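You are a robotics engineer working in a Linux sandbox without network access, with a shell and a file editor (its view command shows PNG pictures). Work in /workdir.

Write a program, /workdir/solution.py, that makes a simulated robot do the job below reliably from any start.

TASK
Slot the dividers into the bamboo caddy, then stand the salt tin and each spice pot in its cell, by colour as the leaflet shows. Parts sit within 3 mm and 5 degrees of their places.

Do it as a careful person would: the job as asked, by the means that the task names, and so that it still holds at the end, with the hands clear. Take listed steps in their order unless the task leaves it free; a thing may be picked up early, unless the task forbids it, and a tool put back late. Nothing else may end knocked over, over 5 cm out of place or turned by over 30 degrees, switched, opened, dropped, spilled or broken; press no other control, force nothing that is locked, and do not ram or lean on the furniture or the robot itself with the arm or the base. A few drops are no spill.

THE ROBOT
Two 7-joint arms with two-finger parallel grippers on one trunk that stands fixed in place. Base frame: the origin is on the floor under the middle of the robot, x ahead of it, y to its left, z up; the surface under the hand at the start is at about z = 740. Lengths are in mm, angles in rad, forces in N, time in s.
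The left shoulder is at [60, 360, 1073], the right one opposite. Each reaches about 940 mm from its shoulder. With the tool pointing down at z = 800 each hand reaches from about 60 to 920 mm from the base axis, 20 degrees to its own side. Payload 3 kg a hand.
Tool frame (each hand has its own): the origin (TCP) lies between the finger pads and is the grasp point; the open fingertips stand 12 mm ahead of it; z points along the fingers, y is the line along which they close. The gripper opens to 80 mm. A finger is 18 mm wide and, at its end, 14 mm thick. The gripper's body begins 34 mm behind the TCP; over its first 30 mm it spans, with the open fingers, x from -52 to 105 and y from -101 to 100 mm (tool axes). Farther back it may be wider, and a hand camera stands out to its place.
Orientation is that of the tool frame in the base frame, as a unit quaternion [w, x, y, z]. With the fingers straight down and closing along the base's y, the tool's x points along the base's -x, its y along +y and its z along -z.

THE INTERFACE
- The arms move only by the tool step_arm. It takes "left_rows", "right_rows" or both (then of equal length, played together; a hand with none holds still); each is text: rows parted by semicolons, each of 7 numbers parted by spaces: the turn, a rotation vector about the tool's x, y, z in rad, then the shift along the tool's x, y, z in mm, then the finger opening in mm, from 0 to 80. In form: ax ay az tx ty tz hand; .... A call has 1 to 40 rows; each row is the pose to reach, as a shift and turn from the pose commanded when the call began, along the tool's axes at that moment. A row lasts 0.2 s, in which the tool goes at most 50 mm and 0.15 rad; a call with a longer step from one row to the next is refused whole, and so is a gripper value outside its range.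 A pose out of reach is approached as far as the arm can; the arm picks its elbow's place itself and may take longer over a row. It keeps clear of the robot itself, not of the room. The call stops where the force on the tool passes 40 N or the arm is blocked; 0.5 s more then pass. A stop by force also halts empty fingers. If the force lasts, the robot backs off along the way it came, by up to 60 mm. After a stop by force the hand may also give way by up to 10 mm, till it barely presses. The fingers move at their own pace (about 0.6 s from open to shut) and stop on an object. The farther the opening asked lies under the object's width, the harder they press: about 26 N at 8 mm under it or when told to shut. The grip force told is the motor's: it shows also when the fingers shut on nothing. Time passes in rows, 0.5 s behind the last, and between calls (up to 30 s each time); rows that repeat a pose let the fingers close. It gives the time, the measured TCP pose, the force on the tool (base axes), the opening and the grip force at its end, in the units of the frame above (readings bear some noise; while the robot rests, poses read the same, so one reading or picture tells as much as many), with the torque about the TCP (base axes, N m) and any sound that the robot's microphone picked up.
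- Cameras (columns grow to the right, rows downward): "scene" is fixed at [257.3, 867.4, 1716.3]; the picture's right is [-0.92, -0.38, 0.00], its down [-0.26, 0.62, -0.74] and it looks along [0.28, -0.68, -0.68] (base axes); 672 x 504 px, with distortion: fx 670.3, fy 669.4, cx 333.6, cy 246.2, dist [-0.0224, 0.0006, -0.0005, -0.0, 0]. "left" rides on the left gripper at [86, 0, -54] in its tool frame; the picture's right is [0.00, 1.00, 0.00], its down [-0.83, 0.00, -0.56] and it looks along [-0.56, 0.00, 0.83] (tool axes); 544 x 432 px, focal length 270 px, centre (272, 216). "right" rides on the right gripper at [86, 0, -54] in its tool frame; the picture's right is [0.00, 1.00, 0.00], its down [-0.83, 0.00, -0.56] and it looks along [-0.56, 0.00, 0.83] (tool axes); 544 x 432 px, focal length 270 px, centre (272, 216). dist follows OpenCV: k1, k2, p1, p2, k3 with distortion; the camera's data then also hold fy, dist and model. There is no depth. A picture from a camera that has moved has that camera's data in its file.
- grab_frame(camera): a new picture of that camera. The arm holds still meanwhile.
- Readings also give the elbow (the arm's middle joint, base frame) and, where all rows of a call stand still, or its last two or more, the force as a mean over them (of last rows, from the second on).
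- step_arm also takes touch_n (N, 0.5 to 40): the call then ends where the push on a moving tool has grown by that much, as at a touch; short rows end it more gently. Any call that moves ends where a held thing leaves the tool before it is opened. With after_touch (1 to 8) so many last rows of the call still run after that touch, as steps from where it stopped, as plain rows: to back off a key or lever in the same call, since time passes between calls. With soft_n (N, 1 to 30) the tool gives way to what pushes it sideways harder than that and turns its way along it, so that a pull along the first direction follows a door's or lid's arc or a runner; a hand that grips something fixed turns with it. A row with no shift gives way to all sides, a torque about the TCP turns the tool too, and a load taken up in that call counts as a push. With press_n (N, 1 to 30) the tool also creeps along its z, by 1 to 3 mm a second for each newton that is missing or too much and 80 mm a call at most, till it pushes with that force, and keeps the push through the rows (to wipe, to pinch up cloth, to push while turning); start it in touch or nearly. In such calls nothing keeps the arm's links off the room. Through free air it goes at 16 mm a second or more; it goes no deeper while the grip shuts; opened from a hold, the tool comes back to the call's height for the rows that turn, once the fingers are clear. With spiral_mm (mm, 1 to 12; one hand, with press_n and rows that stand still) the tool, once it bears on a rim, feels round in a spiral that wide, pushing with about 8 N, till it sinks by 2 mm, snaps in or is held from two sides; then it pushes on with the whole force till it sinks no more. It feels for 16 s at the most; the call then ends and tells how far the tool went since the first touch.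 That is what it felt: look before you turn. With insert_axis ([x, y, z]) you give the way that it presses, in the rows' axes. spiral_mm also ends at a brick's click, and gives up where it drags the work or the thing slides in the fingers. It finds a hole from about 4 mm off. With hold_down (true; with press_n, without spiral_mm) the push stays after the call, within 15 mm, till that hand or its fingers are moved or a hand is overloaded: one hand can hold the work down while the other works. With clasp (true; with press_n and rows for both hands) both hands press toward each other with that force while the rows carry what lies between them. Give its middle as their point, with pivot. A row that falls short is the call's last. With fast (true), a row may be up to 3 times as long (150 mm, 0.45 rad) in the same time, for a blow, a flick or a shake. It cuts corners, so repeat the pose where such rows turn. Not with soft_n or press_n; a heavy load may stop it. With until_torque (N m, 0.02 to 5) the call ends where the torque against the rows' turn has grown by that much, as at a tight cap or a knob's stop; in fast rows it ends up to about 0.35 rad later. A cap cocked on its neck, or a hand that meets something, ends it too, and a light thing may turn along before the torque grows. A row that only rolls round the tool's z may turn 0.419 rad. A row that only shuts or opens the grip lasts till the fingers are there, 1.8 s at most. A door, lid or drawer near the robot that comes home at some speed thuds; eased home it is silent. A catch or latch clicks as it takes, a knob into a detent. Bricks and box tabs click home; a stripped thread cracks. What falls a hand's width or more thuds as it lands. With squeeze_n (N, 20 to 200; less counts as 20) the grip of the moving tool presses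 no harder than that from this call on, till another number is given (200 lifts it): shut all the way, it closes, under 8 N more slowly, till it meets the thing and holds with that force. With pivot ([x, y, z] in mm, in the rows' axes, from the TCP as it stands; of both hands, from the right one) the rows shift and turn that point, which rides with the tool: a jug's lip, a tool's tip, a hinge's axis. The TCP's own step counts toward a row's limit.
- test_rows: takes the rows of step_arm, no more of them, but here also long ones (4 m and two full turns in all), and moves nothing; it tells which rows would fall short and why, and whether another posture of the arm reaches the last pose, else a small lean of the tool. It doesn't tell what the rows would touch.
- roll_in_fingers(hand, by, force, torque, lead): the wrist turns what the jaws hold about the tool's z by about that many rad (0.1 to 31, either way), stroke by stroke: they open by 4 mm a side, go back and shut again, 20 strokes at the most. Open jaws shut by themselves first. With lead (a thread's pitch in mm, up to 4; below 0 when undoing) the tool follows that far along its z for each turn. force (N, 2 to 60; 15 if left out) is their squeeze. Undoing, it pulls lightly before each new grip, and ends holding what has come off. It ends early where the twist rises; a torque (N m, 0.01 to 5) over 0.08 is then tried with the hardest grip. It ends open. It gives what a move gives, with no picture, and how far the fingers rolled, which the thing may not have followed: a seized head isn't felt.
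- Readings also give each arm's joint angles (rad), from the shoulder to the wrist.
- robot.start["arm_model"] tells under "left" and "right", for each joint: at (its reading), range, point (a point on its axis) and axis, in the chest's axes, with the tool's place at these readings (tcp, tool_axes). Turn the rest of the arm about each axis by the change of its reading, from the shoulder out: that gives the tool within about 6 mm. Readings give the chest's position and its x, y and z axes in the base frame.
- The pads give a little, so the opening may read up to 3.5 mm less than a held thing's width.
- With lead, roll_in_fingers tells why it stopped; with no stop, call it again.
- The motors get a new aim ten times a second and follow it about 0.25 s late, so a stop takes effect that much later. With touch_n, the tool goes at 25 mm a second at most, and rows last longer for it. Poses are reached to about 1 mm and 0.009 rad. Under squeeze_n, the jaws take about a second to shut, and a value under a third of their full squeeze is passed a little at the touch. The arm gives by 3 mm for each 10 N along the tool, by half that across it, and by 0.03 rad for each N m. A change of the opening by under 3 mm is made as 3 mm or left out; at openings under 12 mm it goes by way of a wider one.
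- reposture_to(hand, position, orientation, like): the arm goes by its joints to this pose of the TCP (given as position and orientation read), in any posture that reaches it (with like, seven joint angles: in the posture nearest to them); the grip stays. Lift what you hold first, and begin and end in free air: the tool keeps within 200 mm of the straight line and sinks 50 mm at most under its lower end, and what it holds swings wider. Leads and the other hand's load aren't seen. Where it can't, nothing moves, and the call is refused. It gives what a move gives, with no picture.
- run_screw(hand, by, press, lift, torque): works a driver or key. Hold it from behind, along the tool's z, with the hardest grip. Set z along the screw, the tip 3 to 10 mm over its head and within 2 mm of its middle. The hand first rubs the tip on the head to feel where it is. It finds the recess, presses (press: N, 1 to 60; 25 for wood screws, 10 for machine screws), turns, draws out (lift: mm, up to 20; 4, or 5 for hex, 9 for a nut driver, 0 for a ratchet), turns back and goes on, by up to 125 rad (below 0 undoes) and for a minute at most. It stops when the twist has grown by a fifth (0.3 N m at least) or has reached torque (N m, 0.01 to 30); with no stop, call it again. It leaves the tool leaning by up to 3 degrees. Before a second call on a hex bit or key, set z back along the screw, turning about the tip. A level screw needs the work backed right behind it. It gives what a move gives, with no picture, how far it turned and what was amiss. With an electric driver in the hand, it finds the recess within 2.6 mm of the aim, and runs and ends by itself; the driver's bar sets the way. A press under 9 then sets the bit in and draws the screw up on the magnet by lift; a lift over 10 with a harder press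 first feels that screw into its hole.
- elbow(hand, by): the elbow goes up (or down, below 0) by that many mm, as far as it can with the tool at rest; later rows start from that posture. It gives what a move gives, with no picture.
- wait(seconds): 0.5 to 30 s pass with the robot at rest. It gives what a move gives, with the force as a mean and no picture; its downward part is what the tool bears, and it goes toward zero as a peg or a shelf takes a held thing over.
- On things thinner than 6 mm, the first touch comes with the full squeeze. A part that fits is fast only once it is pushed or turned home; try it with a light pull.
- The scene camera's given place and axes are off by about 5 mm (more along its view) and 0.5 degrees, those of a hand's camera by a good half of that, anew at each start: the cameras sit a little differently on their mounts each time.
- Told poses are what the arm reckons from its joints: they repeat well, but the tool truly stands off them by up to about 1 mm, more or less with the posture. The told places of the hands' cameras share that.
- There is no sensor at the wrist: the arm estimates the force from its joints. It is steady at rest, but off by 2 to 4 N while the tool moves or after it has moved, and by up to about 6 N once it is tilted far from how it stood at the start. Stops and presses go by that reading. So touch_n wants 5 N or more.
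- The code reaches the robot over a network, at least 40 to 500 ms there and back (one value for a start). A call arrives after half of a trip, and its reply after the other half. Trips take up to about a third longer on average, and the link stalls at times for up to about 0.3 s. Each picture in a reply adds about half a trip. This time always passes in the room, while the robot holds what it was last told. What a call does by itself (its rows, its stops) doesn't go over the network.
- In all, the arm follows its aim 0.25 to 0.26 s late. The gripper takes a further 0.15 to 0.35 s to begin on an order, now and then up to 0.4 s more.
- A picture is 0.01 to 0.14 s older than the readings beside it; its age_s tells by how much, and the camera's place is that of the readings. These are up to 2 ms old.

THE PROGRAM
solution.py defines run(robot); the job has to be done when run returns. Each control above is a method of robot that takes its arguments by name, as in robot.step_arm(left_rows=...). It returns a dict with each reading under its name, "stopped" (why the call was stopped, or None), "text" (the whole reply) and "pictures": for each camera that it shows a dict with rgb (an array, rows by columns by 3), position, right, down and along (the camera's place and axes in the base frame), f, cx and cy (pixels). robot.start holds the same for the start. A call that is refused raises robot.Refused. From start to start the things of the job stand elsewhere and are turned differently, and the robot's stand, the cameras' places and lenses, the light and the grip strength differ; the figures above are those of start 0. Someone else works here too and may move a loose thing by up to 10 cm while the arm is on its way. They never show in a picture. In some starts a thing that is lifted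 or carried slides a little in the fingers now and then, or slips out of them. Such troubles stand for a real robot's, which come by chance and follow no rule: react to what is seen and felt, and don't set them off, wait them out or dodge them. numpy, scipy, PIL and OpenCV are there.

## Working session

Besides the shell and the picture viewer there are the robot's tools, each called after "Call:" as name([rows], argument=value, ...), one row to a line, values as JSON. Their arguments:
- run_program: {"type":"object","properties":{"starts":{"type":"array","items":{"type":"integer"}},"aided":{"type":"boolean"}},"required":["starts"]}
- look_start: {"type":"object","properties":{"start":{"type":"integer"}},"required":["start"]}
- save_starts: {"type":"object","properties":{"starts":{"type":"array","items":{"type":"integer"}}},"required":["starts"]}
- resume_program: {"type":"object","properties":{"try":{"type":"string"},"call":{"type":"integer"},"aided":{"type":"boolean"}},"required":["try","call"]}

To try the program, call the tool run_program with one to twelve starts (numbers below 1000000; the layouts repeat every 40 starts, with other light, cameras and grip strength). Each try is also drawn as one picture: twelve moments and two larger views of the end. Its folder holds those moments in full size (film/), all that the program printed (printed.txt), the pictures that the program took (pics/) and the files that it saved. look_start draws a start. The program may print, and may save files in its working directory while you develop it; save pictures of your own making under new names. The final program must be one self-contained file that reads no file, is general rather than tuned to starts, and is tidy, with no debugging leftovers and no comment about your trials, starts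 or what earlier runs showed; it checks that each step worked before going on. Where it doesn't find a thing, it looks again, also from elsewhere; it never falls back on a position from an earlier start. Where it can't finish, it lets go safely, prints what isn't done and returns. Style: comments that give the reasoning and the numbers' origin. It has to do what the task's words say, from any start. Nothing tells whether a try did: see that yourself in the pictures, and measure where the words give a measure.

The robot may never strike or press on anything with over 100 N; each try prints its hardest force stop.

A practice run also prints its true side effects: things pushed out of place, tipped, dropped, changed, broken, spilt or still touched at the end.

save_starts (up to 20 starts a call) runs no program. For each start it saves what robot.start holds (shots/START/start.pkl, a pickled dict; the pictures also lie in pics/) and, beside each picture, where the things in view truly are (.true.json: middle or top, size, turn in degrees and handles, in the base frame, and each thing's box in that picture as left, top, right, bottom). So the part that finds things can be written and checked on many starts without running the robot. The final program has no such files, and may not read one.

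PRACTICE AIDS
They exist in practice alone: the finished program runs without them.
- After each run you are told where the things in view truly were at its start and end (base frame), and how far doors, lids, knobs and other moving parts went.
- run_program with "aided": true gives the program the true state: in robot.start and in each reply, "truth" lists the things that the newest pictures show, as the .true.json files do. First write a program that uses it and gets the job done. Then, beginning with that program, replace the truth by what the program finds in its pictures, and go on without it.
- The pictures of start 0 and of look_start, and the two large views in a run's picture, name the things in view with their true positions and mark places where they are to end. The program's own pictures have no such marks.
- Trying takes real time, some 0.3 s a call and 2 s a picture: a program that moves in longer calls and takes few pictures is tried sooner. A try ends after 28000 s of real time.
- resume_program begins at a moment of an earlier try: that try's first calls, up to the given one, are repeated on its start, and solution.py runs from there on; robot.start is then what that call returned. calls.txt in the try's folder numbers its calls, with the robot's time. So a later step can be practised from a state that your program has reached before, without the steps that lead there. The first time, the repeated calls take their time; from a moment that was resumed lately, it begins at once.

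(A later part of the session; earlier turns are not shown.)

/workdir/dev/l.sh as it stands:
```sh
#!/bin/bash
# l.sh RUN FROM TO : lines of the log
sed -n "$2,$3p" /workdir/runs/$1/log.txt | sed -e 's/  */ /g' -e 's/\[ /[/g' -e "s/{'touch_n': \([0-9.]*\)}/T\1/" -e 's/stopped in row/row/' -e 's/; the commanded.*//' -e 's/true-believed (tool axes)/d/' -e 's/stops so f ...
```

```bash
cd /workdir; cat parts/55_bench.py parts/20_parts.py; cat dev/debug.py
```

```text
# ----------------------------------------------------------------------------
# What is where
# ----------------------------------------------------------------------------

HALF_TURN = pose(turn=(0, 0, np.pi))
# A thing that is where it is thought to be shows 70 to 100 % of its edge points, and chance
# edges in a cluttered picture give about 30 %.
GOOD_SUPPORT, FULL_SUPPORT = 0.6, 0.85
POT_COLOURS = ("black", "blue", "red", "yellow", "green", "orange")
# The pots' cells in the leaflet's order: beside the tin first, then the front row.
POT_CELLS = ((-90, 30), (90, 30), (-90, -30), (-30, -30), (30, -30), (90, -30))
# The leaflet's last panel shows the caddy from above: its middle on the sheet, and its scale.
PLAN_MIDDLE, PLAN_SCALE = np.array([101, 0, 45]), 0.512
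PATCH = 48           # half the side of the squares in which the table is checked for foreign things


def seat_at(x, y, degrees=0):
    return pose((x, y, FLOOR), (0, 0, np.radians(degrees)))


DIVIDER_SEATS = ((LONG, seat_at(0, 0)), (CROSS, seat_at(-60, 0, 90)), (CROSS, seat_at(60, 0, 90)), (SHORT, seat_at(0, -28.75, 90)))


@functools.cache
def caddy_with(count):
    """The caddy with its first so many dividers, which tell its place where its ends are hidden."""
    return Shape(caddy_pieces() + [apply(seat, piece) for kind, seat in DIVIDER_SEATS[:count] for piece in kind.shape.pieces])


class Thing:
    def __init__(self, name, kind, colour, seat=None):
        self.name, self.kind, self.colour = name, kind, colour
        self.seat = seat         # the pose in the caddy that it is to have
        self.place = None        # its pose when last seen; None while it is held or not found
        self.origin = None       # where it was last picked up
        self.seated = False
        self.tries = 0           # to pinch it where it lies

    def lies(self):
        return self.kind in DIVIDERS and lean_of(self.place) > np.pi / 4

    def slant(self):
        """How far a divider is rolled about its length from upright or flat."""
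        return wrap(4 * np.arctan2(self.place[2, 1], self.place[2, 2])) / 4 if self.kind in DIVIDERS else 0.0

    def squared(self):
        """Its pose as the fingers are to take it: without slant, and if it lies, as low as its lower edge."""
        centre = pose(self.kind.shape.centre)
        sink = self.kind.height / 2 * abs(np.sin(self.slant())) if self.lies() else 0
        return shifted(self.place @ centre @ pose(turn=(-self.slant(), 0, 0)) @ inverse(centre), (0, 0, -sink))

    def spread(self):
        """How it may rest now, if it is not just where it was."""
        return TUMBLED if self.kind in DIVIDERS and self.origin is not None else None


class Bench:
    """The things of the job, and how to find them in pictures."""

    def __init__(self):
        self.caddy, self.leaflet = Thing("caddy", CADDY, "wood"), Thing("leaflet", LEAFLET, None)
        self.dividers = [Thing(name + " divider", kind, "walnut", seat)
                         for name, (kind, seat) in zip(("long", "left cross", "right cross", "short"), DIVIDER_SEATS)]
        self.tin = Thing("salt tin", TIN, None, seat_at(0, 30))
        self.pots = [Thing(colour + " pot", POT, colour) for colour in POT_COLOURS]
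        # In this order things are sought: each explains away what a later one might be taken for.
        self.things = [self.caddy, self.tin, *self.pots, self.leaflet, *self.dividers]
        self.holder = []         # its (shape, pose), once that is known
        self.bare = []           # places on the table with nothing foreign on them

    @property
    def parts(self):
        """In the leaflet's order."""
        return [*self.dividers, self.tin, *self.pots]

    def seated(self):
        return [part for part in self.parts if part.seated]

    def known(self, but):
        return [thing for thing in self.things if thing.place is not None and thing not in but]

    def shapes(self, *but):
        return [(thing.kind.shape, thing.place) for thing in self.known(but)]

    def obstacles(self, *but):
        return [(thing.kind.hull, thing.place) for thing in self.known(but)] + self.holder + [(TABLE, np.eye(4))]

    def goal_of(self, part):
        return self.caddy.place @ part.seat

    def set_place(self, thing, place):
        """Note where a thing is. What is seated rides with the caddy."""
        for part in self.seated() if thing is self.caddy else ():
            part.place = place @ inverse(thing.place) @ part.place
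        thing.place = place

    def measure(self, thing, pictures, doubt=5.0, guess=None, spread=None, frame=None, nudges=()):
        """Fit a thing near where it was last seen, by its colour first. While the fit is poor,
        try by edges alone, and from the guess changed by each of the nudges."""
        guess = thing.place if guess is None else guess
        frame = pose(guess[:3, 3], (0, 0, yaw_of(guess))) if frame is None else frame
        if spread is None:        # the turn of an upright pot does not show
            spread = STANDING[:5] + (1e-3 if thing.kind is POT and abs(guess[2, 2]) > 0.9 else STANDING[5],)
        shape, others = thing.kind.shape, self.shapes(thing)
        if thing is self.caddy:
            inside = [divider for divider in self.dividers if divider.seated]
            shape, others = caddy_with(len(inside)), self.shapes(thing, *inside)
            nudges = [pose((x, 0, 0)) for x in (-6, 6)]       # its long edges fit anywhere along it
        fits = []
        for nudge, colour in itertools.product((np.eye(4), *nudges), dict.fromkeys((thing.colour, None))):
            fits.append(fit(shape, colour, guess @ nudge, pictures, others, spread, frame, doubt))
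            if fits[-1].support > FULL_SUPPORT:
                break
        return max(fits, key=lambda found: found.support)

    def confirm(self, thing, pictures, doubt=5.0, spread=None):
        found = self.measure(thing, pictures, doubt, spread=spread)
        if found.support < (0.72 if thing is self.caddy else GOOD_SUPPORT) or found.count < 20:
            raise Trouble(f"the {thing.name} is not where it was")
        self.set_place(thing, found.place)

    def find(self, thing, pictures, support=0.5):
        """Seek a thing all over the table. Once the work has begun, a part may have fallen over."""
        rests, spread = ["racked" if thing.kind in DIVIDERS else "standing"], STANDING
        if thing in self.parts and any(part.origin is not None for part in self.parts):
            rests += {POT: ["lying", "upside down"], TIN: ["lying"]}.get(thing.kind, LYING)
            spread = TUMBLED if thing.kind in DIVIDERS else STANDING
        colour, riders = ("bamboo", self.seated()) if thing is self.caddy else (thing.colour, [])
        found = search(thing.kind, colour, pictures, self.shapes(thing, *riders), rests, spread)
        if not (found and found.likeness > 0.2 and found.support > support):
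            return False
        if thing is self.caddy and thing.place is not None and found.place[:2, 0] @ thing.place[:2, 0] < 0:
            found.place = found.place @ HALF_TURN        # it has been moved, but hardly turned round
        self.set_place(thing, found.place)
        return True

    def take_stock(self, pictures, held):
        """Check every loose thing that these pictures should show, and seek those that are gone.
        Gives the things that are still missing."""
        missing = []
        for thing in self.things:
            if thing.seated or thing in held:
                continue
            found = self.measure(thing, pictures, spread=thing.spread()) if thing.place is not None else None
            if found and found.support > GOOD_SUPPORT and found.count > 50:
                if any(picture.project(apply(found.place, thing.kind.shape.centre))[1] for picture in pictures):
                    self.set_place(thing, found.place)       # one end alone would not tell how it is turned
            elif found is None or (found.expected > 50 and found.support <= GOOD_SUPPORT and thing is not self.leaflet):
                missing.append(thing)
        for thing in missing:
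            if thing is not self.caddy:       # its last place still tells which side is its front
                thing.place = None
        return [thing for thing in missing if not self.find(thing, pictures)]

    def face_caddy(self, pictures):
        """Settle which long wall is the front: it has a groove in the middle, which shows dark."""
        def brightness(xs, side):
            points = apply(self.caddy.place, box(xs, (59 * side,), (RIM,)))
            return np.mean([sample(picture.hsv, picture.project(points)[0])[:, 2] for picture in pictures])

        front, back = (brightness((-1.5, 0, 1.5), side) / brightness((-14, -11, 11, 14), side) for side in (-1, 1))
        if abs(front - back) < 0.15:          # the groove is about half as bright as the rim
            raise Trouble("the caddy's front cannot be told from its back")
        if back < front:
            self.caddy.place = self.caddy.place @ HALF_TURN

    def colour_shares(self, patches, colours, pictures, but=()):
        """How much of each patch of points shows each colour, leaving out what known things cover."""
        hits, counts = np.zeros((len(patches), len(colours))), np.ones((len(patches), 1))
        for picture in pictures:
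            pixels, seen = picture.project(np.array(patches))
            seen = seen * sample(picture.uncovered(self.shapes(*but)), pixels)
            counts[:, 0] += seen.sum(1)
            hits += np.stack([(seen * sample(picture.mask(colour), pixels)).sum(1) for colour in colours], axis=1)
        return hits / counts

    def read_leaflet(self, pictures):
        """Give each pot the cell that the leaflet shows in its colour."""
        disc = box((-4, 0, 4), (0,), (-4, 0, 4))        # the printed caps are 19 mm wide
        patches = [apply(self.leaflet.place @ SHEET, PLAN_MIDDLE + PLAN_SCALE * np.array([x, 0, y]) + disc) for x, y in POT_CELLS]
        shares = self.colour_shares(patches, [pot.colour for pot in self.pots], pictures, [self.leaflet])
        cells, pots = linear_sum_assignment(-shares)
        if (shares[cells, pots] < 0.5).sum() > 1:       # five cells settle the sixth
            raise Trouble("the leaflet cannot be read")
        self.pots = [self.pots[index] for index in pots]
        for pot, cell in zip(self.pots, POT_CELLS):
            pot.seat = seat_at(*cell)

    def map_table(self, pictures):
        """Note where the holder is, and where the table is bare in the part that the arms reach with ease."""
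        long, *others = (divider.place for divider in self.dividers)
        if long is not None:      # the plate's middle lies 45 mm from the long divider, toward the others
            side = np.sign(sum(apply(inverse(long), place[:3, 3])[1] for place in others if place is not None))
            self.holder = [(HOLDER, at_height(long, TABLE_Z) @ pose((0, 45 * side, 0)))]
        cells = sorted(itertools.product(range(385, 700, 35), range(-210, 526, 35)), key=lambda xy: np.hypot(xy[0] - 540, xy[1]))
        patch = box(range(-PATCH, PATCH + 1, 8), range(-PATCH, PATCH + 1, 8), (0,))
        shares = self.colour_shares([apply(on_table(*cell), patch) for cell in cells], ["table"], pictures)
        self.bare = [on_table(*cell) for cell, (share,) in zip(cells, shares) if share > 0.95]

    def free_spots(self, part, rests=("standing",)):
        """Poses on the table where a part may stay for a while, with room for the fingers round it."""
        others, middles = self.obstacles(part)[:-1], np.array([spot[:2, 3] for spot in self.bare])
        for spot, yaw, rest in itertools.product(self.bare, np.arange(0, 2 * np.pi / len(part.kind.turns), np.pi / 2), rests):
            place = spot @ pose(turn=(0, 0, yaw)) @ rest_pose(part.kind, rest)
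            from_bare = np.abs(apply(place, part.kind.hull.corners)[:, None, :2] - middles).max(2).min(1)
            if from_bare.max() < PATCH and clearance([(part.kind.hull, place)], others, 32) >= 32:
                yield place

    def way_out(self, part):
        """The shortest shift that leaves room for a finger all round a lying divider, or None."""
        place, hull = part.squared(), part.kind.hull
        others = self.obstacles(part)[:-1]
        if apply(place, hull.centre)[2] > TABLE_Z + HOLDER_FLOOR and self.holder:       # the plate is under it, not beside it
            others.pop()
        least = [min(clearance([(hull, place)], [other]), 4) - 1 for other in others]
        for distance, angle in itertools.product(range(20, 201, 20), yaw_of(place) + np.arange(8) * np.pi / 4):
            shift = distance * np.array([np.cos(angle), np.sin(angle), 0])
            way = [(hull, shifted(place, share * shift)) for share in np.linspace(0, 1, distance // 10 + 1)]
            if clearance(way[-1:], others, 26) >= 26 and all(clearance(way, [other]) >= gap for other, gap in zip(others, least)):
                return shift
        return None
# ----------------------------------------------------------------------------
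# The parts. All sizes were measured from close pictures; each part's origin
# lies in the middle of its underside, with x along its length.
# ----------------------------------------------------------------------------

SLOT = 7.0           # width of grooves and notches; the dividers are 6 thick
LEAD_IN = 1.5        # chamfer at the mouths of the slots and at the dividers' lower corners
FLOOR, RIM = 6.0, 46.0     # of the caddy, over its underside
HOLDER_FLOOR = 8.0


def caddy_pieces():
    """Outer walls 6 thick, lined with 4 mm boards that leave the grooves open between them.

    Seen from the front (the side with the plate and three grooves), x runs right and y back.
    """
    pieces = [box((-121, 121), (-61, 61), (0, FLOOR))]
    pieces += [box((-127, 127), (s * 61, s * 67), (0, RIM)) for s in (-1, 1)]
    pieces += [box((s * 121, s * 127), (-61, 61), (0, RIM)) for s in (-1, 1)]
    for yaw, offset, half, grooves in ((0, 59, 121, (-60, 60)), (0, -59, 121, (-60, 0, 60)),
                                       (np.pi / 2, 119, 57, (0,)), (np.pi / 2, -119, 57, (0,))):
        ends = [-half] + [groove + s * SLOT / 2 for groove in grooves for s in (-1, 1)] + [half]
        for x0, x1 in zip(ends[::2], ends[1::2]):
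            liner = plank(x0, x1, FLOOR, RIM, 2, [(x, RIM) for x in (x0, x1) if abs(x) != half])
            pieces.append(apply(pose(turn=(0, 0, yaw)) @ pose((0, offset, 0)), liner))
    return pieces


def divider_pieces(length, lower_notches=(), upper_notches=()):
    """A board 6 thick and 40 high, with notches to half its height at the given x."""
    pieces = []
    for z0, z1, edge, notches in ((0, 20, 0, lower_notches), (20, 40, 40, upper_notches)):
        ends = [-length / 2] + [notch + s * SLOT / 2 for notch in notches for s in (-1, 1)] + [length / 2]
        for x0, x1 in zip(ends[::2], ends[1::2]):
            if x1 > x0:
                pieces.append(plank(x0, x1, z0, z1, 3, [(x, edge) for x in (x0, x1) if edge == 0 or abs(x) < length / 2]))
    return pieces


def finger_pieces(opening):
    """The pads, and the shanks that slant outward from them, in the tool's frame."""
    pad = box((-9, 9), (0, 14), (-6, 12))
    shank = np.vstack([box((-9, 9), (6, 14), (-6,)), box((-11, 11), (14, 27), (-24, -45))])
    return [(piece + (0, opening / 2, 0)) * (1, s, 1) for s in (-1, 1) for piece in (pad, shank)]


@functools.cache
def fingers_shape(opening):
    return Shape(finger_pieces(opening), 30)


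@functools.cache
def hand_shape(opening):
    """All of the gripper: fingers, body, the block on its back, camera with its stay, wrist."""
    return Shape(finger_pieces(opening) + [
        box((-30, 30), (-101, 101), (-34, -115)), box((-52, -30), (-19, 19), (-43, -85)),
        np.vstack([box((72, 110), (-16, 16), (-56, -72)), box((84, 98), (-16, 16), (-42,)), box((30,), (-8, 8), (-98,))]),
        lathe([(60, -115), (60, -270)], 8)], 8)


class Kind:
    """A sort of part: its exact shape, a plain one for keeping clear of it, and how to hold it."""

    def __init__(self, pieces, hull=None, turns=(0, np.pi), spacing=4.0,
                 width=6.0, tip_depth=22.0, grip_spots=(0,), grip_line=0.0, pinch_spots=()):
        self.shape = Shape(pieces, spacing)
        corners = self.shape.corners
        self.hull = Shape(hull or [box(*zip(corners.min(0), corners.max(0)))], 8)
        self.height = self.shape.size[2]
        self.turns = turns                 # the turns about z that leave it the same
        self.width = width                 # between the fingers
        self.tip_depth = tip_depth         # how far the fingertips reach down from its top
        self.grip_spots = grip_spots       # at which x the fingers may take it,
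        self.grip_line = grip_line         # and at which y
        self.pinch_spots = pinch_spots     # at which x they take a divider that lies flat


CADDY_WALLS = [box(xs, ys, (0, RIM)) for s in (-1, 1)
               for xs, ys in (((-127, 127), (s * 57, s * 67)), ((s * 117, s * 127), (-57, 57)))]
CADDY = Kind(caddy_pieces(), caddy_pieces()[:1] + CADDY_WALLS, width=10, grip_spots=(-30, 30, -90, 90), grip_line=-62)
# The grip spots keep the fingers off the upper notches, and inside the cells once the divider is home;
# those near its ends serve to take it from the other hand. The short one has a tab at its +x end.
LONG = Kind(divider_pieces(241, upper_notches=(-60, 0, 60)), spacing=2.5,
            grip_spots=(-15, 15, -30, 30, -45, 45, -76, 76), pinch_spots=(-44, 44, -16, 16, -78, 78))
CROSS = Kind(divider_pieces(121, lower_notches=(0,)), spacing=2.5,
             grip_spots=(-22, 22, -32, 32, -46, 46), pinch_spots=(-50, 50, -18, 18))
SHORT = Kind(divider_pieces(63.5, lower_notches=(28.75,)), turns=(0,), spacing=2.0,
             grip_spots=(-1, -7, 5, -21, 19), pinch_spots=(-23, 21, 0))
DIVIDERS = (LONG, CROSS, SHORT)
# A pot is held by its cap, 18 high: between the bodies of pots in their cells no finger fits.
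POT_PROFILES = ([(23, 0), (25, 2), (25, 58), (18.5, 68)], [(19, 68), (19, 86)])
POT = Kind([lathe(profile) for profile in POT_PROFILES], [lathe(profile, 16) for profile in POT_PROFILES],
           turns=tuple(np.radians(range(0, 360, 15))), width=38, tip_depth=16)
POT.shape.faint = True
TIN = Kind([rounded_box(108, 48, 4, [(2, 0), (0, 2), (0, 72)]),
            rounded_box(109, 49, 5, [(0.5, 72), (0, 73), (0, 80), (2, 82)])]
           + [box((-50, 50), (s * 24, s * 24.2), (2, 29)) for s in (-1, 1)],         # its teal bands
           width=49, tip_depth=26, grip_spots=(0, -15, 15))

# The leaflet is a sheet of 420 x 300 that leans back by 30 degrees on a foot 193 deep;
# its origin is under the middle of its lower edge.
SHEET = pose((0, 0, 5), (-np.pi / 6, 0, 0))
SHEET_CORNERS = apply(SHEET, box((-210, 210), (0, 1), (0, 300)))
LEAFLET = Kind([SHEET_CORNERS], [np.vstack([SHEET_CORNERS, box((-210, 210), (0, 193), (0,))])], turns=(0,), spacing=8)

HOLDER = Shape([box((-120, 120), (-62, 62), (0, HOLDER_FLOOR))], 8)       # its plate, without the small clips
TABLE = Shape([box((0, 1200), (-900, 900), (TABLE_Z - 200, TABLE_Z))], 400)


# ---------------- development logging (not part of the final program) ----------------
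import pickle as _pickle, time as _time, traceback as _traceback
np.set_printoptions(precision=2, suppress=True, linewidth=220)
_LOG = open("log.txt", "w")
_SHOTS, _STATE = [], {"calls": 0, "t": 0, "truth": None, "job": None, "depth": 0}
_print = print


def _log(*a):
    _print(*a, file=_LOG, flush=True)


def print(*a):
    if not any(isinstance(x, str) and x in ("off by", "groove") for x in a):
        _print(*a)
    _log("PRINT", *a)


class _Spy:
    def __init__(self, robot):
        self._r, self.start, self.Refused = robot, robot.start, robot.Refused

    def __getattr__(self, name):
        def call(**kw):
            _STATE["calls"] += 1
            try:
                rep = getattr(self._r, name)(**kw)
            except self.Refused as r:
                _log(f"  #{_STATE['calls']} {name} REFUSED {r}")
                raise
            _STATE["t"] = rep.get("t", _STATE["t"])
            if name == "grab_frame":
                _STATE["truth"] = rep.get("truth")
            elif name == "step_arm":
                h = "left" if "left_rows" in kw else "right"
                rows = kw[h + "_rows"].split(";")
                _log(f"  #{_STATE['calls']} t{rep['t']} {h[0]} n{len(rows)} last[{' '.join('%.3g' % round(float(v), 3) for v in rows[-1].split())}]",
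                     {k: v for k, v in kw.items() if "rows" not in k} or "", rep[h + "_position"], "w", rep[h + "_grip_width"], "F", rep[h + "_contact_force"], "q[" + " ".join("%.1f" % q for q in rep[h + "_joint angles"]) + "]",
                     "STOP " + rep["stopped"][:400] if rep["stopped"] else "", *[f"{k[:22]}={v}" for k, v in rep.items() if k not in self.start and k != "truth" and "allow" not in k and "mean force" not in k])
            elif name == "reposture_to":
                h = kw["hand"]
                _log(f"  #{_STATE['calls']} reposture {h[0]}", rep[h + "_position"], "w", rep[h + "_grip_width"], rep[h + "_joint angles"], "elbow", rep[h + "_elbow"], rep["stopped"] or "")
            else:
                _log(f"  #{_STATE['calls']} {name}", rep.get("text", "")[:300].replace("\n", " | "))
            return rep
        return call


_look = Arm.look


def _look_logged(self):
    p = _look(self)
    job = _STATE["job"]
    p.index = len(_SHOTS)
    _SHOTS.append(dict(data={k: v for k, v in p.data.items() if k != "rgb"}, png=cv2.imencode(".png", np.asarray(p.data["rgb"]))[1], hand=self.hand,
                       width=self.width, seat=self.camera.told_seat, error=self.camera.error, grey=self.camera.grey, truth=_STATE["truth"],
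                       load=self.load and self.load.name, held=self.held, call=_STATE["calls"], bare=job.bench.bare, origin=self.load and self.load.origin, holder=[p for _, p in job.bench.holder],
                       things={t.name: (t.place, t.seated) for t in job.bench.things}))
    extra = ""
    if self.load and _STATE["truth"]:
        c = apply(p.tool @ self.held, self.load.kind.shape.centre)
        t = min(_STATE["truth"], key=lambda t: np.linalg.norm(c - t["centre"]))
        extra = f"held {t['name']}: true-believed (tool axes) {(t['centre'] - c) @ p.tool[:3, :3]} tilt {t['tilt']}"
    _log(f"  #{_STATE['calls']} PIC {p.index} {self.hand} {extra}")
    return p


Arm.look = _look_logged
_fit, _search = fit, search
_NAMES = {id(k.shape): n for n, k in dict(caddy=CADDY, long=LONG, cross=CROSS, short=SHORT, pot=POT, tin=TIN, leaflet=LEAFLET).items()}
_NAMES.update({id(caddy_with(n)): "caddy" for n in range(5)})


def _err(shape, place):
    if not _STATE["truth"]:
        return ""
    c = apply(place, shape.centre)
    t = min(_STATE["truth"], key=lambda t: np.linalg.norm(c - t["centre"]) + 99 * (_NAMES[id(shape)] not in t["name"]))
    return f"err {c - t['centre']} dyaw {(np.degrees(yaw_of(place)) - t['yaw'] + 90) % 180 - 90:.1f}"


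def fit(shape, colour, guess, pictures, *a, **k):
    r = _fit(shape, colour, guess, pictures, *a, **k)
    if not _STATE["depth"]:
        d = twist(inverse(guess) @ r.place)
        _log(f"     fit {_NAMES.get(id(shape))} {colour} pics{[getattr(p, 'index', -1) for p in pictures]} S{r.support:.2f} n{r.count} moved {d[:3]} {np.degrees(d[3:])} {_err(shape, r.place)}",
             f"seat {twist(pictures[0].camera.error) * (1, 1, 1, 57.3, 57.3, 57.3)}" if k.get("calibrate") else "")
    return r


def search(kind, colour, pictures, *a, **k):
    _STATE["depth"] += 1
    t0 = _time.time()
    r = _search(kind, colour, pictures, *a, **k)
    _STATE["depth"] -= 1
    _log(f"     search {_NAMES[id(kind.shape)]} {colour} pics{[getattr(p, 'index', -1) for p in pictures]} {_time.time() - t0:.1f}s",
         r and f"L{r.likeness:.2f} S{r.support:.2f} n{r.count} lean {np.degrees(lean_of(r.place)):.0f} at {r.place[:3, 3]} {np.degrees(yaw_of(r.place)):.0f}")
    return r


def _trace(name):
    inner = getattr(Job, name)

    def outer(self, *a, **k):
        _STATE["job"] = self
        _log(name.upper(), *[getattr(x, "name", getattr(x, "hand", "")) for x in a])
        try:
            r = inner(self, *a, **k)
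            if name == "watch":
                h = a[0].load.kind.shape.size[0] / 2
                _log("   ENDS", apply(inverse(a[0].load.seat) @ r, [(-h, 0, 0), (h, 0, 0)]).ravel() - (0, 0, 40, 0, 0, 40))
            return r
        finally:
            pass
    setattr(Job, name, outer)


for _name in list(vars(Job)):
    if callable(getattr(Job, _name)) and _name[0] != "_" and _name not in (
            "other", "other_body", "take", "tall", "look", "go", "way", "park", "take_turn", "views", "rise", "measure_load", "tool_for", "side_view", "stopovers", "persist", "lower", "advance", "work", "finish"):
        _trace(_name)
_run = run
_RESUME = None
_MODEL = {'left': {'at': [0.07767, -0.05568, 0.12514, 2.16613, 0.0082, 1.03009, 0.19722], 'range': [[-2.86234, 2.86234], [-1.72788, 1.72788], [-2.86234, 2.86234], [0.10472, 3.03687], [-2.86234, 2.86234], [-0.57596, 3.12414], [-3.64774, 2.07694]]}, 'right': {'at': [0.22881, -0.25168, 0.14888, 2.36649, 0.04311, 1.02398, 0.35046], 'range': [[-2.86234, 2.86234], [-1.72788, 1.72788], [-2.86234, 2.86234], [0.10472, 3.03687], [-2.86234, 2.86234], [-0.57596, 3.12414], [-3.64774, 2.07694]]}}
#RESUME
if _RESUME:
    import base64 as _b64
    _init = Job.__init__

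    def _init2(self, robot):
        _init(self, robot)
        s = _pickle.loads(_b64.b64decode(_RESUME))
        _STATE["job"] = self
        for pot, cell in zip(self.bench.pots, POT_CELLS):
            pot.seat = seat_at(*cell)
        for t in self.bench.things:
            t.place, t.seated = s["things"][t.name]
        self.bench.bare = s.get("bare") or [on_table(*c) for c in sorted(itertools.product(range(420, 700, 35), range(-140, 141, 35)), key=lambda xy: np.hypot(xy[0] - 540, xy[1]))]
        self.bench.holder = [(HOLDER, p) for p in s.get("holder", ())]
        for arm in self.arms:
            arm.camera.told_seat, arm.camera.error, arm.camera.grey = s["cams"][arm.hand]
            arm.opening = min(arm.width, 80.0)
            if arm.hand == s["hand"]:
                self.active = arm
                if s["load"]:
                    arm.load, arm.held, arm.opening = next(t for t in self.bench.things if t.name == s["load"]), s["held"], 0.0
                    arm.load.origin, arm.span, arm.bite = s["origin"], arm.load.kind.width, 6.1
        self.surveyed = True
        self.bench.dividers[0].origin = np.eye(4)
    Job.__init__ = _init2
    _arm_init = Arm.__init__

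    def _arm_init2(self, robot, hand):
        robot.start.setdefault("pictures", {}).setdefault(hand, dict(position=(0, 0, 0), right=(1, 0, 0), down=(0, 1, 0), along=(0, 0, 1)))
        robot.start.setdefault("arm_model", _MODEL)
        _arm_init(self, robot, hand)
    Arm.__init__ = _arm_init2


def run(robot):
    t0 = _time.time()
    try:
        _run(_Spy(robot))
    except Exception:
        _log(_traceback.format_exc())
        _print("CRASH", _traceback.format_exc().splitlines()[-1])
    finally:
        _pickle.dump(_SHOTS, open("shots.pkl", "wb"))
        _print(f"[{_STATE['calls']} calls, {len(_SHOTS)} pictures, robot {_STATE['t']} s, real {_time.time() - t0:.0f} s]")
```

```bash
cd /workdir; cat runs/028_start9/printed.txt | head -30; grep -n "DROP" runs/028_start9/log.txt | cut -c1-300; wc -l runs/028_start9/log.txt
```

```text
Trying again: DROP long divider.
Trying again: the long divider has not been found.
Trying again: the long divider has not been found.
Trying again: the long divider has not been found.
Trying again: the long divider has not been found.
Trying again: the long divider has not been found.
Trying again: the long divider has not been found.
Trying again: the long divider has not been found.
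Trying again: the long divider has not been found.
Not done. Not in the caddy: long divider, left cross divider, right cross divider, short divider, salt tin, black pot, blue pot, red pot, yellow pot, green pot, orange pot
[266 calls, 86 pictures, robot 654.2 s, real 1140 s]
75:DROPPED long divider [('long ', [651.0, 320.0, 762.0], 55, 16.0), ('cross', [607.0, 286.0, 768.0], 7, 16.0), ('cross', [619.0, 245.0, 768.0], 0, 16.0), ('short', [741.0, 303.0, 768.0], 0, 16.0), ('divid', [655.0, 302.0, 749.0], 0, -74.0)]
76:PRINT Trying again: DROP long divider.
844 runs/028_start9/log.txt
```

```bash
cd /workdir; W=200 dev/l.sh 028_start9 55 130
```

```text
 fit cross walnut pics[0, 1, 2, 3] S0.83 n352 moved [3.38 -2.23 -0.07] [0. -0. 0.01] err [-0.85 0.82 -0.05] dyaw -0.0 
 fit cross None pics[0, 1, 2, 3] S0.83 n352 moved [3.38 -2.23 -0.07] [0. -0. 0.01] err [-0.85 0.82 -0.05] dyaw -0.0 
 fit short walnut pics[0, 1, 2, 3] S0.83 n253 moved [2.68 -2.19 -0.09] [-0.02 -0. 0.01] err [-0.49 1.06 -0.15] dyaw -0.3 
 fit short None pics[0, 1, 2, 3] S0.83 n254 moved [2.69 -2.19 -0.09] [-0.02 -0. 0.01] err [-0.49 1.07 -0.15] dyaw -0.3 
PICK long divider left 
GRASP long divider left 
 #23 t58.2 l n21 last[0 0 -2.52 200 -208 94 30] [627.8, 342.0, 874.3] w 29.8 F [-0.4, -2.9, 1.1] q[-0.0 0.4 0.1 2.2 -0.0 0.6 0.3] 
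 #24 PIC 10 left 
 fit long walnut pics[10] S1.00 n203 moved [0.4 -0.6 -0.02] [0. 0. -0.04] err [-0.23 0.27 -0.08] dyaw -0.2 
 #25 t59.7 l n2 last[-0 0 0.001 -0.399 -0.594 -0 30] [627.9, 341.8, 874.3] w 29.8 F [-0.4, -2.8, 1.1] q[-0.0 0.4 0.1 2.2 -0.0 0.6 0.3] 
 #26 t64.4 l n20 last[-0 -0 0 -0.034 -0 96.4 30] T7.0 [627.9, 341.3, 777.7] w 29.8 F [-0.2, -0.5, 2.0] q[-0.0 0.6 0.0 2.1 -0.1 0.5 0.4] 
 #27 PIC 11 left 
 fit long walnut pics[11] S0.97 n112 moved [0. -0.26 0. ] [-0. 0. -0.01] err [-0.15 0.01 -0.08] dyaw -0.2 
 #28 t66.2 l n2 last[-0 -0 0 0 -0 0 0] [627.9, 341.3, 777.9] w 6.0 F [-0.1, -0.4, 1.9] q[-0.0 0.6 0.0 2.1 -0.1 0.5 0.4] 
 #29 t68.7 l n9 last[-0 -0 0 0.041 -0 -114 0] [628.1, 341.5, 891.8] w 6.0 F [0.4, -0.5, 0.8] q[-0.0 0.3 0.1 2.2 -0.0 0.7 0.3] 
 #30 t70.4 l n5 last[0.399 0 -0.1 2.22 -10 20 0] [629.1, 331.7, 871.8] w 6.0 F [1.7, 0.1, 0.4] q[-0.3 0.4 0.3 2.2 0.6 0.5 -0.1] 
 #31 t71.9 l n2 last[0 -0 0 0 0 0 20] [629.1, 331.5, 871.9] w 20.1 F [1.7, -0.1, 0.7] q[-0.3 0.4 0.3 2.2 0.6 0.5 -0.1] 
 #32 t73.0 l n2 last[0 -0 0 0 0 0 20] [629.0, 331.5, 871.9] w 20.1 F [1.6, 0.1, 0.7] q[-0.3 0.4 0.3 2.2 0.6 0.5 -0.1] 
 #33 t74.7 l n5 last[-0.399 0 0.1 -2.79 1.22 -22.3 20] [628.2, 341.5, 892.0] w 20.1 F [0.2, -2.1, 1.9] q[-0.0 0.3 0.1 2.1 -0.0 0.7 0.3] 
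 #34 t76.2 l n2 last[-0 -0 0 0 -0 -0 0] [628.2, 341.6, 892.1] w 0.0 F [0.3, -2.3, 1.9] q[-0.0 0.3 0.1 2.1 -0.0 0.7 0.3] 
DROPPED long divider [('long ', [651.0, 320.0, 762.0], 55, 16.0), ('cross', [607.0, 286.0, 768.0], 7, 16.0), ('cross', [619.0, 245.0, 768.0], 0, 16.0), ('short', [741.0, 303.0, 768.0], 0, 16.0), ('div
PRINT Trying again: DROP long divider.
RECOVER
 #36 t77.5 l n2 last[-0 -0 0 0 -0 -0 0] [628.3, 341.6, 892.1] w 0.0 F [0.3, -2.3, 1.9] q[-0.0 0.3 0.1 2.1 -0.0 0.7 0.3] 
 #37 t78.7 l n2 last[-0 -0 0 0 -0 -0 0] [628.2, 341.6, 892.1] w 0.0 F [0.2, -2.3, 1.9] q[-0.0 0.3 0.1 2.1 -0.0 0.7 0.3] 
LOOK_AGAIN 
 #38 t80.3 l n5 last[0 -0 -0.041 49.3 -1.28 -114 80] [580.9, 326.7, 1006.1] w 80.1 F [-0.4, -0.3, 0.1] q[-0.0 0.0 0.1 2.2 0.0 0.9 0.4] 
 #39 PIC 12 left 
 #40 t84.1 l n14 last[0 0 1.57 -49.6 49 0 80] [612.7, 388.6, 1006.0] w 80.1 F [-0.3, -0.5, 0.8] q[-0.1 0.1 0.0 2.1 0.0 0.9 -1.3] 
 #41 PIC 13 left 
 fit caddy wood pics[12, 13] S0.87 n729 moved [0.5 0.09 -0.24] [-0. -0.04 0.01] err [0.53 0.74 -0.68] dyaw -0.1 
 fit tin None pics[12, 13] S0.77 n126 moved [-1.35 -1.69 -0.13] [0.01 -0.01 -0.01] err [-0.33 -0.56 0.02] dyaw 0.2 
 fit pot black pics[12, 13] S0.85 n57 moved [1.48 2.49 -0.02] [-0. -0. 0.] err [0.93 3.6 -1.2 ] dyaw 87.4 
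 fit pot blue pics[12, 13] S0.00 n0 moved [-0. -0. 0.] [0. 0. 0.] err [-0.37 1.5 -0.23] dyaw -48.0 
 fit pot None pics[12, 13] S0.00 n0 moved [-0. -0. 0.] [0. 0. 0.] err [-0.37 1.5 -0.23] dyaw -48.0 
 fit pot red pics[12, 13] S1.00 n50 moved [-0.88 6.75 -0.03] [0. 0. 0.] err [-0.77 7.89 -0.54] dyaw 67.3 
 fit pot yellow pics[12, 13] S0.92 n80 moved [-0.85 2.04 -0.04] [-0.01 0. -0. ] err [-0.76 2.93 -1.13] dyaw -50.3 
 fit pot green pics[12, 13] S0.92 n65 moved [-0.43 2.73 -0.11] [-0.01 -0. 0. ] err [-0.56 3.25 -0.53] dyaw -61.2 
 fit pot orange pics[12, 13] S1.00 n15 moved [0.09 2.09 -0. ] [-0. 0. 0.] err [-0.08 3.12 -0.95] dyaw 74.0 
 fit leaflet None pics[12, 13] S1.00 n212 moved [-0.19 0.13 0.01] [0. 0.02 -0.04] err [236.48 41.56 111.09] dyaw -6.9 
 fit cross walnut pics[12, 13] S0.93 n384 moved [0. -0.56 -0.26] [-0.06 -0. 0.15] err [-0.19 0.12 -0.39] dyaw -0.0 
 fit cross walnut pics[12, 13] S0.67 n277 moved [0.25 -4.41 0.01] [0.02 -0.02 0.04] err [0.6 -1.36 -0.04] dyaw 0.0 
 fit cross None pics[12, 13] S0.56 n229 moved [-2.84 1.77 0.1 ] [-0. 0.01 -0.29] err [-4.06 3.74 0.05] dyaw -0.3 
 fit short walnut pics[12, 13] S0.93 n300 moved [-0.11 -0.19 -0.1 ] [-0.04 0. -0.05] err [-0.55 0.87 -0.24] dyaw -0.3 
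 search long walnut pics[12, 13] 7.1s L0.66 S0.93 n736 lean 55 at [646.45 337.03 749.87] 16
FACE_DIVIDER long divider
 #42 t94.2 l n5 last[-0 0 -0.207 -46.6 9.17 132 80] [635.7, 347.1, 873.7] w 80.1 F [-0.9, -1.5, -0.3] q[-0.0 0.4 0.0 2.1 -0.0 0.6 -1.0] 
 #43 PIC 14 left 
 fit long walnut pics[14] S0.88 n262 moved [-0.05 -0.12 0.95] [-0.01 0.06 0.04] err [0.17 0.39 -0.3 ] dyaw 0.0 
 fit long walnut pics[14] S0.88 n262 moved [0.05 0.12 0.95] [0.01 -0.06 0.04] err [0.17 0.39 -0.3 ] dyaw 0.0 
 fit long walnut pics[14] S0.68 n201 moved [-0.07 0.17 -0.96] [0.01 -0.06 -0.07] err [0.11 0.34 -0.34] dyaw 0.0 
 fit long None pics[14] S0.68 n201 moved [-0.07 0.17 -0.95] [0.01 -0.07 -0.07] err [0.11 0.34 -0.34] dyaw 0.0 
 fit long walnut pics[14] S0.68 n201 moved [0.07 -0.17 -0.96] [-0.01 0.06 -0.07] err [0.11 0.34 -0.34] dyaw 0.0 
 fit long None pics[14] S0.68 n201 moved [0.07 -0.17 -0.95] [-0.01 0.07 -0.07] err [0.11 0.34 -0.34] dyaw 0.0 
DRAG long divider
 #44 t99.3 l n15 last[-0.001 0.001 1.81 -41.1 42.1 -0.007 9] [693.3, 332.8, 873.5] w 8.3 F [-0.9, -0.4, -0.3] q[-0.3 0.5 0.4 1.9 -0.3 0.8 -2.6] 
 #45 t103.6 l n18 last[0 -0 -0 -0.068 0 85.1 9] T7.0 [693.4, 332.9, 788.3] w 8.3 F [-0.5, -0.1, 0.9] q[-0.3 0.7 0.3 1.9 -0.3 0.6 -2.6] 
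 #46 t105.3 l n18 last[0 -0 -0 -0.022 0 26.9 9] T7.0 [693.5, 332.6, 787.4] w 8.3 F [-0.5, -1.6, 1.8] q[-0.3 0.7 0.3 1.9 -0.3 0.6 -2.6] STOP row 5 (left hand) touch
 #47 t108.2 l n11 last[-0 -0 0 28.3 -28.2 0.016 9] {'press_n': 7.0} [712.4, 366.0, 787.0] w 8.7 F [-2.4, -4.2, 5.9] q[-0.3 0.8 0.3 1.8 -0.3 0.7 -2.7] 
 #48 t110.3 l n7 last[-0 -0 0 -0.147 -0.196 -86.7 9] [712.2, 367.6, 871.0] w 8.3 F [-0.3, -0.7, 0.5] q[-0.3 0.6 0.4 1.8 -0.3 0.8 -2.7] 
LOOK_AGAIN 
 #49 t115.6 l n23 last[-0.003 -0.003 -2.72 -77.8 -13.3 -106 80] [633.4, 358.7, 976.4] w 79.7 F [0.4, -0.9, 1.0] q[-0.0 0.2 0.0 2.1 -0.0 0.9 -0.1] 
 #50 t117.3 l n5 last[-0 0 -0.517 14.5 -3.84 -19.6 80] [618.5, 357.2, 996.7] w 79.7 F [0.4, 1.1, 1.3] q[0.0 0.1 -0.0 2.1 0.0 0.9 0.4] 
 #51 PIC 15 left 
 #52 t121.1 l n14 last[0 0 1.57 -49.6 49 0 80] [647.9, 421.2, 996.5] w 79.7 F [-1.1, -3.3, 1.0] q[-0.2 0.2 0.1 2.0 -0.0 0.9 -1.3] 
 #53 PIC 16 left 
 fit caddy wood pics[15, 16] S0.87 n447 moved [0.48 0.04 -0.23] [-0.01 -0.06 -0.03] err [0.63 0.3 -0.91] dyaw -0.1 
 fit tin None pics[15, 16] S0.81 n167 moved [-0.58 0.77 -0.32] [-0.03 -0.02 0.11] err [-1.32 -0.59 -0.3 ] dyaw 0.3 
 fit pot black pics[15, 16] S0.79 n46 moved [-0.33 0.07 -0.03] [-0. -0. 0.] err [0.59 3.61 -1.23] dyaw 87.4 
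 fit pot None pics[15, 16] S0.78 n45 moved [-0.33 0.07 -0.03] [-0. -0. 0.] err [0.59 3.61 -1.23] dyaw 87.4 
 fit pot blue pics[15, 16] S1.00 n15 moved [1.98 0.85 -0. ] [-0. -0. -0.] err [1.47 2.62 -0.23] dyaw -48.0 
 fit pot red pics[15, 16] S1.00 n33 moved [-1.1 6.49 -0.02] [-0. 0.01 -0. ] err [-1.02 7.66 -0.53] dyaw 67.2 
 fit pot yellow pics[15, 16] S0.95 n82 moved [-0.05 -0.49 -0.06] [-0.01 0. -0. ] err [-0.82 2.44 -1.2 ] dyaw -50.3 
 fit pot green pics[15, 16] S0.95 n63 moved [0.25 -0.77 -0.07] [-0.01 -0. 0. ] err [-0.48 2.45 -0.6 ] dyaw -61.2 
 fit pot orange pics[15, 16] S0.00 n0 moved [-0. 0. 0.] [-0. 0. -0.] err [0.05 1.03 -0.95] dyaw 74.0 
 fit pot None pics[15, 16] S0.00 n0 moved [-0. 0. 0.] [-0. 0. -0.] err [0.05 1.03 -0.95] dyaw 74.0 
```

View /workdir/runs/028_start9/film.png

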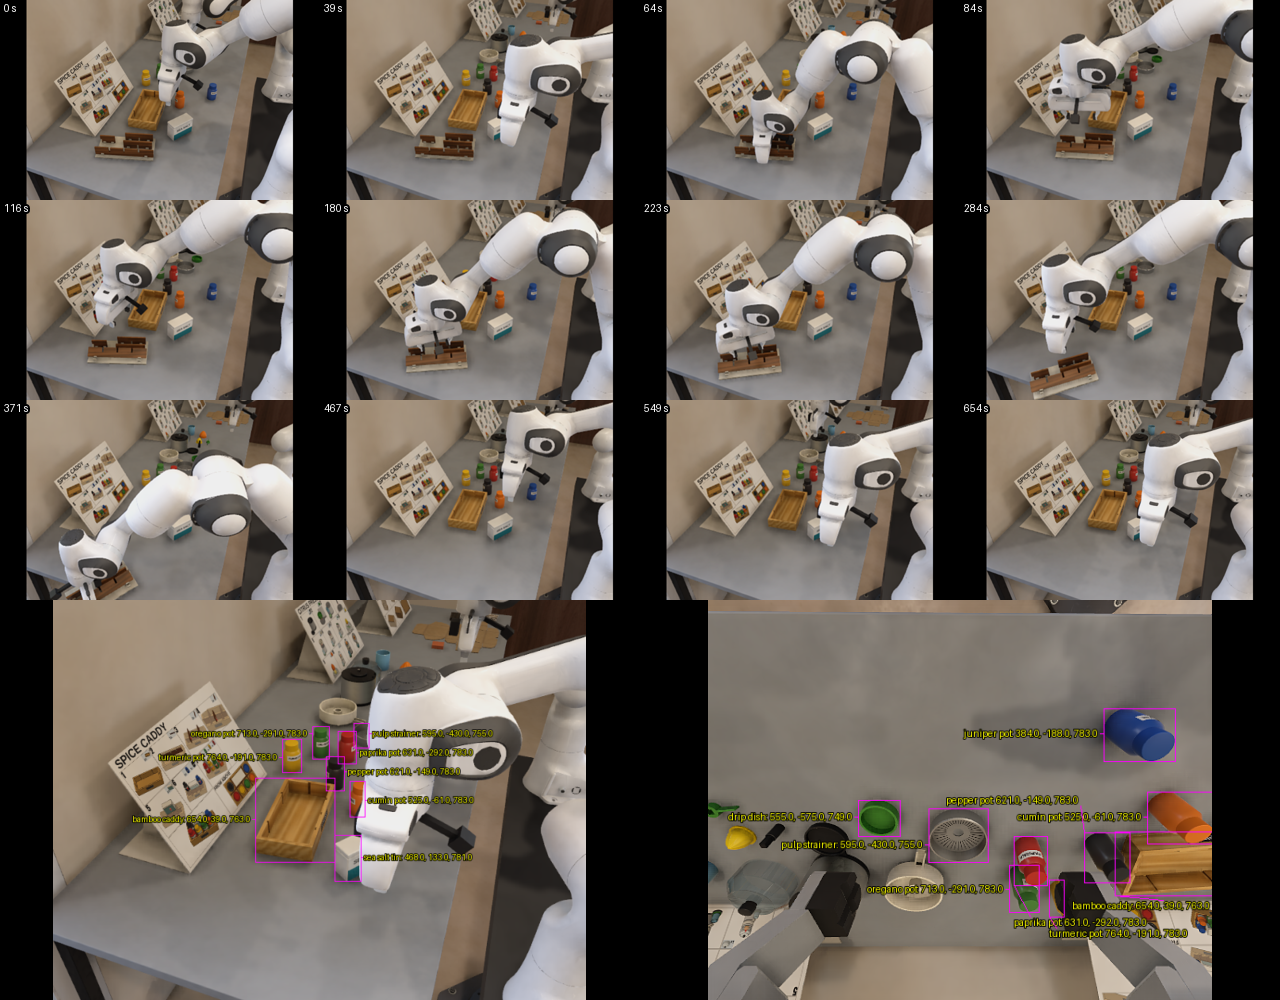

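```bash
cd /workdir; for s in 19 3 21 22 32; do echo == $s; grep -E "^(PICK|DRAG|HAND_OVER|REST_LOAD|PRINT|SLOT|DROPPED)|REFUSED" runs/028_start$s/log.txt | cut -c1-110 | head -24; done
```

```text
== 19
PICK long divider left 
DROPPED long divider [('long ', [677.0, 308.0, 768.0], 18, -18.0), ('cross', [625.0, 306.0, 768.0], 7, -10.0),
PRINT Trying again: DROP long divider.
PICK long divider left 
PRINT Trying again: the long divider is not where it was.
PICK long divider left 
PRINT Trying again: the long divider is not where it was.
PICK long divider left 
SLOT left 
PICK left cross divider left 
DROPPED left cross divider [('long ', [719.0, 47.0, 766.0], 0, -80.0), ('cross', [634.0, 305.0, 761.0], 90, -3
PRINT Trying again: DROP left cross divider.
PICK left cross divider left 
HAND_OVER left
  #123 reposture_to REFUSED it found no way there; nothing moved
  #125 reposture_to REFUSED it found no way there; nothing moved
  #127 reposture_to REFUSED it found no way there; nothing moved
REST_LOAD left
PICK left cross divider left 
HAND_OVER left
  #151 reposture_to REFUSED it found no way there; nothing moved
  #153 reposture_to REFUSED it found no way there; nothing moved
  #155 reposture_to REFUSED it found no way there; nothing moved
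REST_LOAD left
== 3
PICK long divider left 
DROPPED long divider [('long ', [647.0, 531.0, 743.0], 90, -25.0), ('cross', [573.0, 356.0, 768.0], 0, -4.0), 
PRINT Trying again: DROP long divider.
PICK long divider left 
HAND_OVER left
  #54 reposture_to REFUSED it found no way there; nothing moved
  #56 reposture_to REFUSED it found no way there; nothing moved
  #58 reposture_to REFUSED it found no way there; nothing moved
REST_LOAD left
PICK long divider left 
HAND_OVER left
  #82 reposture_to REFUSED it found no way there; nothing moved
  #84 reposture_to REFUSED it found no way there; nothing moved
  #86 reposture_to REFUSED it found no way there; nothing moved
REST_LOAD left
PICK long divider left 
HAND_OVER left
  #110 reposture_to REFUSED it found no way there; nothing moved
  #112 reposture_to REFUSED it found no way there; nothing moved
  #114 reposture_to REFUSED it found no way there; nothing moved
REST_LOAD left
PICK long divider left 
HAND_OVER left
  #144 reposture_to REFUSED it found no way there; nothing moved
== 21
PICK long divider left 
DROPPED long divider [('long ', [701.0, 399.0, 757.0], 91, 12.0), ('cross', [675.0, 325.0, 768.0], 0, 26.0), (
PRINT Trying again: DROP long divider.
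PICK long divider left 
HAND_OVER left
  #55 reposture_to REFUSED it found no way there; nothing moved
  #57 reposture_to REFUSED it found no way there; nothing moved
  #59 reposture_to REFUSED it found no way there; nothing moved
REST_LOAD left
PICK long divider left 
HAND_OVER left
  #85 reposture_to REFUSED it found no way there; nothing moved
  #87 reposture_to REFUSED it found no way there; nothing moved
  #89 reposture_to REFUSED it found no way there; nothing moved
REST_LOAD left
PICK long divider left 
HAND_OVER left
  #115 reposture_to REFUSED it found no way there; nothing moved
  #118 reposture_to REFUSED it found no way there; nothing moved
  #120 reposture_to REFUSED it found no way there; nothing moved
REST_LOAD left
PICK long divider left 
PRINT Trying again: the long divider is not where it was.
PICK long divider left 
== 22
PICK long divider left 
DROPPED long divider [('long ', [665.0, 331.0, 758.0], 70, 1.0), ('cross', [619.0, 302.0, 768.0], 0, 2.0), ('c
PRINT Trying again: DROP long divider.
PICK long divider left 
HAND_OVER left
REST_LOAD left
PICK long divider right 
HAND_OVER right
  #77 reposture_to REFUSED it found no way there; nothing moved
  #79 reposture_to REFUSED it found no way there; nothing moved
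  #81 reposture_to REFUSED it found no way there; nothing moved
REST_LOAD right
PICK long divider right 
HAND_OVER right
  #105 reposture_to REFUSED it found no way there; nothing moved
  #107 reposture_to REFUSED it found no way there; nothing moved
  #109 reposture_to REFUSED it found no way there; nothing moved
REST_LOAD right
PICK long divider right 
HAND_OVER right
  #139 reposture_to REFUSED it found no way there; nothing moved
  #141 reposture_to REFUSED it found no way there; nothing moved
  #143 reposture_to REFUSED it found no way there; nothing moved
REST_LOAD right
== 32
PICK long divider left 
DROPPED long divider [('long ', [775.0, 347.0, 754.0], 91, -17.0), ('cross', [716.0, 277.0, 768.0], 0, -2.0), 
PRINT Trying again: DROP long divider.
PICK long divider left 
HAND_OVER left
  #55 reposture_to REFUSED it found no way there; nothing moved
PICK long divider left 
SLOT left 
PICK left cross divider left 
DROPPED left cross divider [('long ', [811.0, 19.0, 766.0], 0, -87.0), ('cross', [717.0, 279.0, 768.0], 0, -1.
PRINT Trying again: DROP left cross divider.
PICK left cross divider left 
HAND_OVER left
PICK left cross divider left 
SLOT left 
PICK right cross divider left 
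DROPPED right cross divider [('long ', [811.0, 18.0, 766.0], 0, -87.0), ('cross', [678.0, 262.0, 758.0], 111, 
PRINT Trying again: DROP right cross divider.
PICK right cross divider left 
PRINT Trying again: the grip on the right cross divider is wrong.
PICK right cross divider left 
PRINT Trying again: the grip on the right cross divider is wrong.
PICK right cross divider left 
PRINT Trying again: something is in the way of the right cross divider.
```

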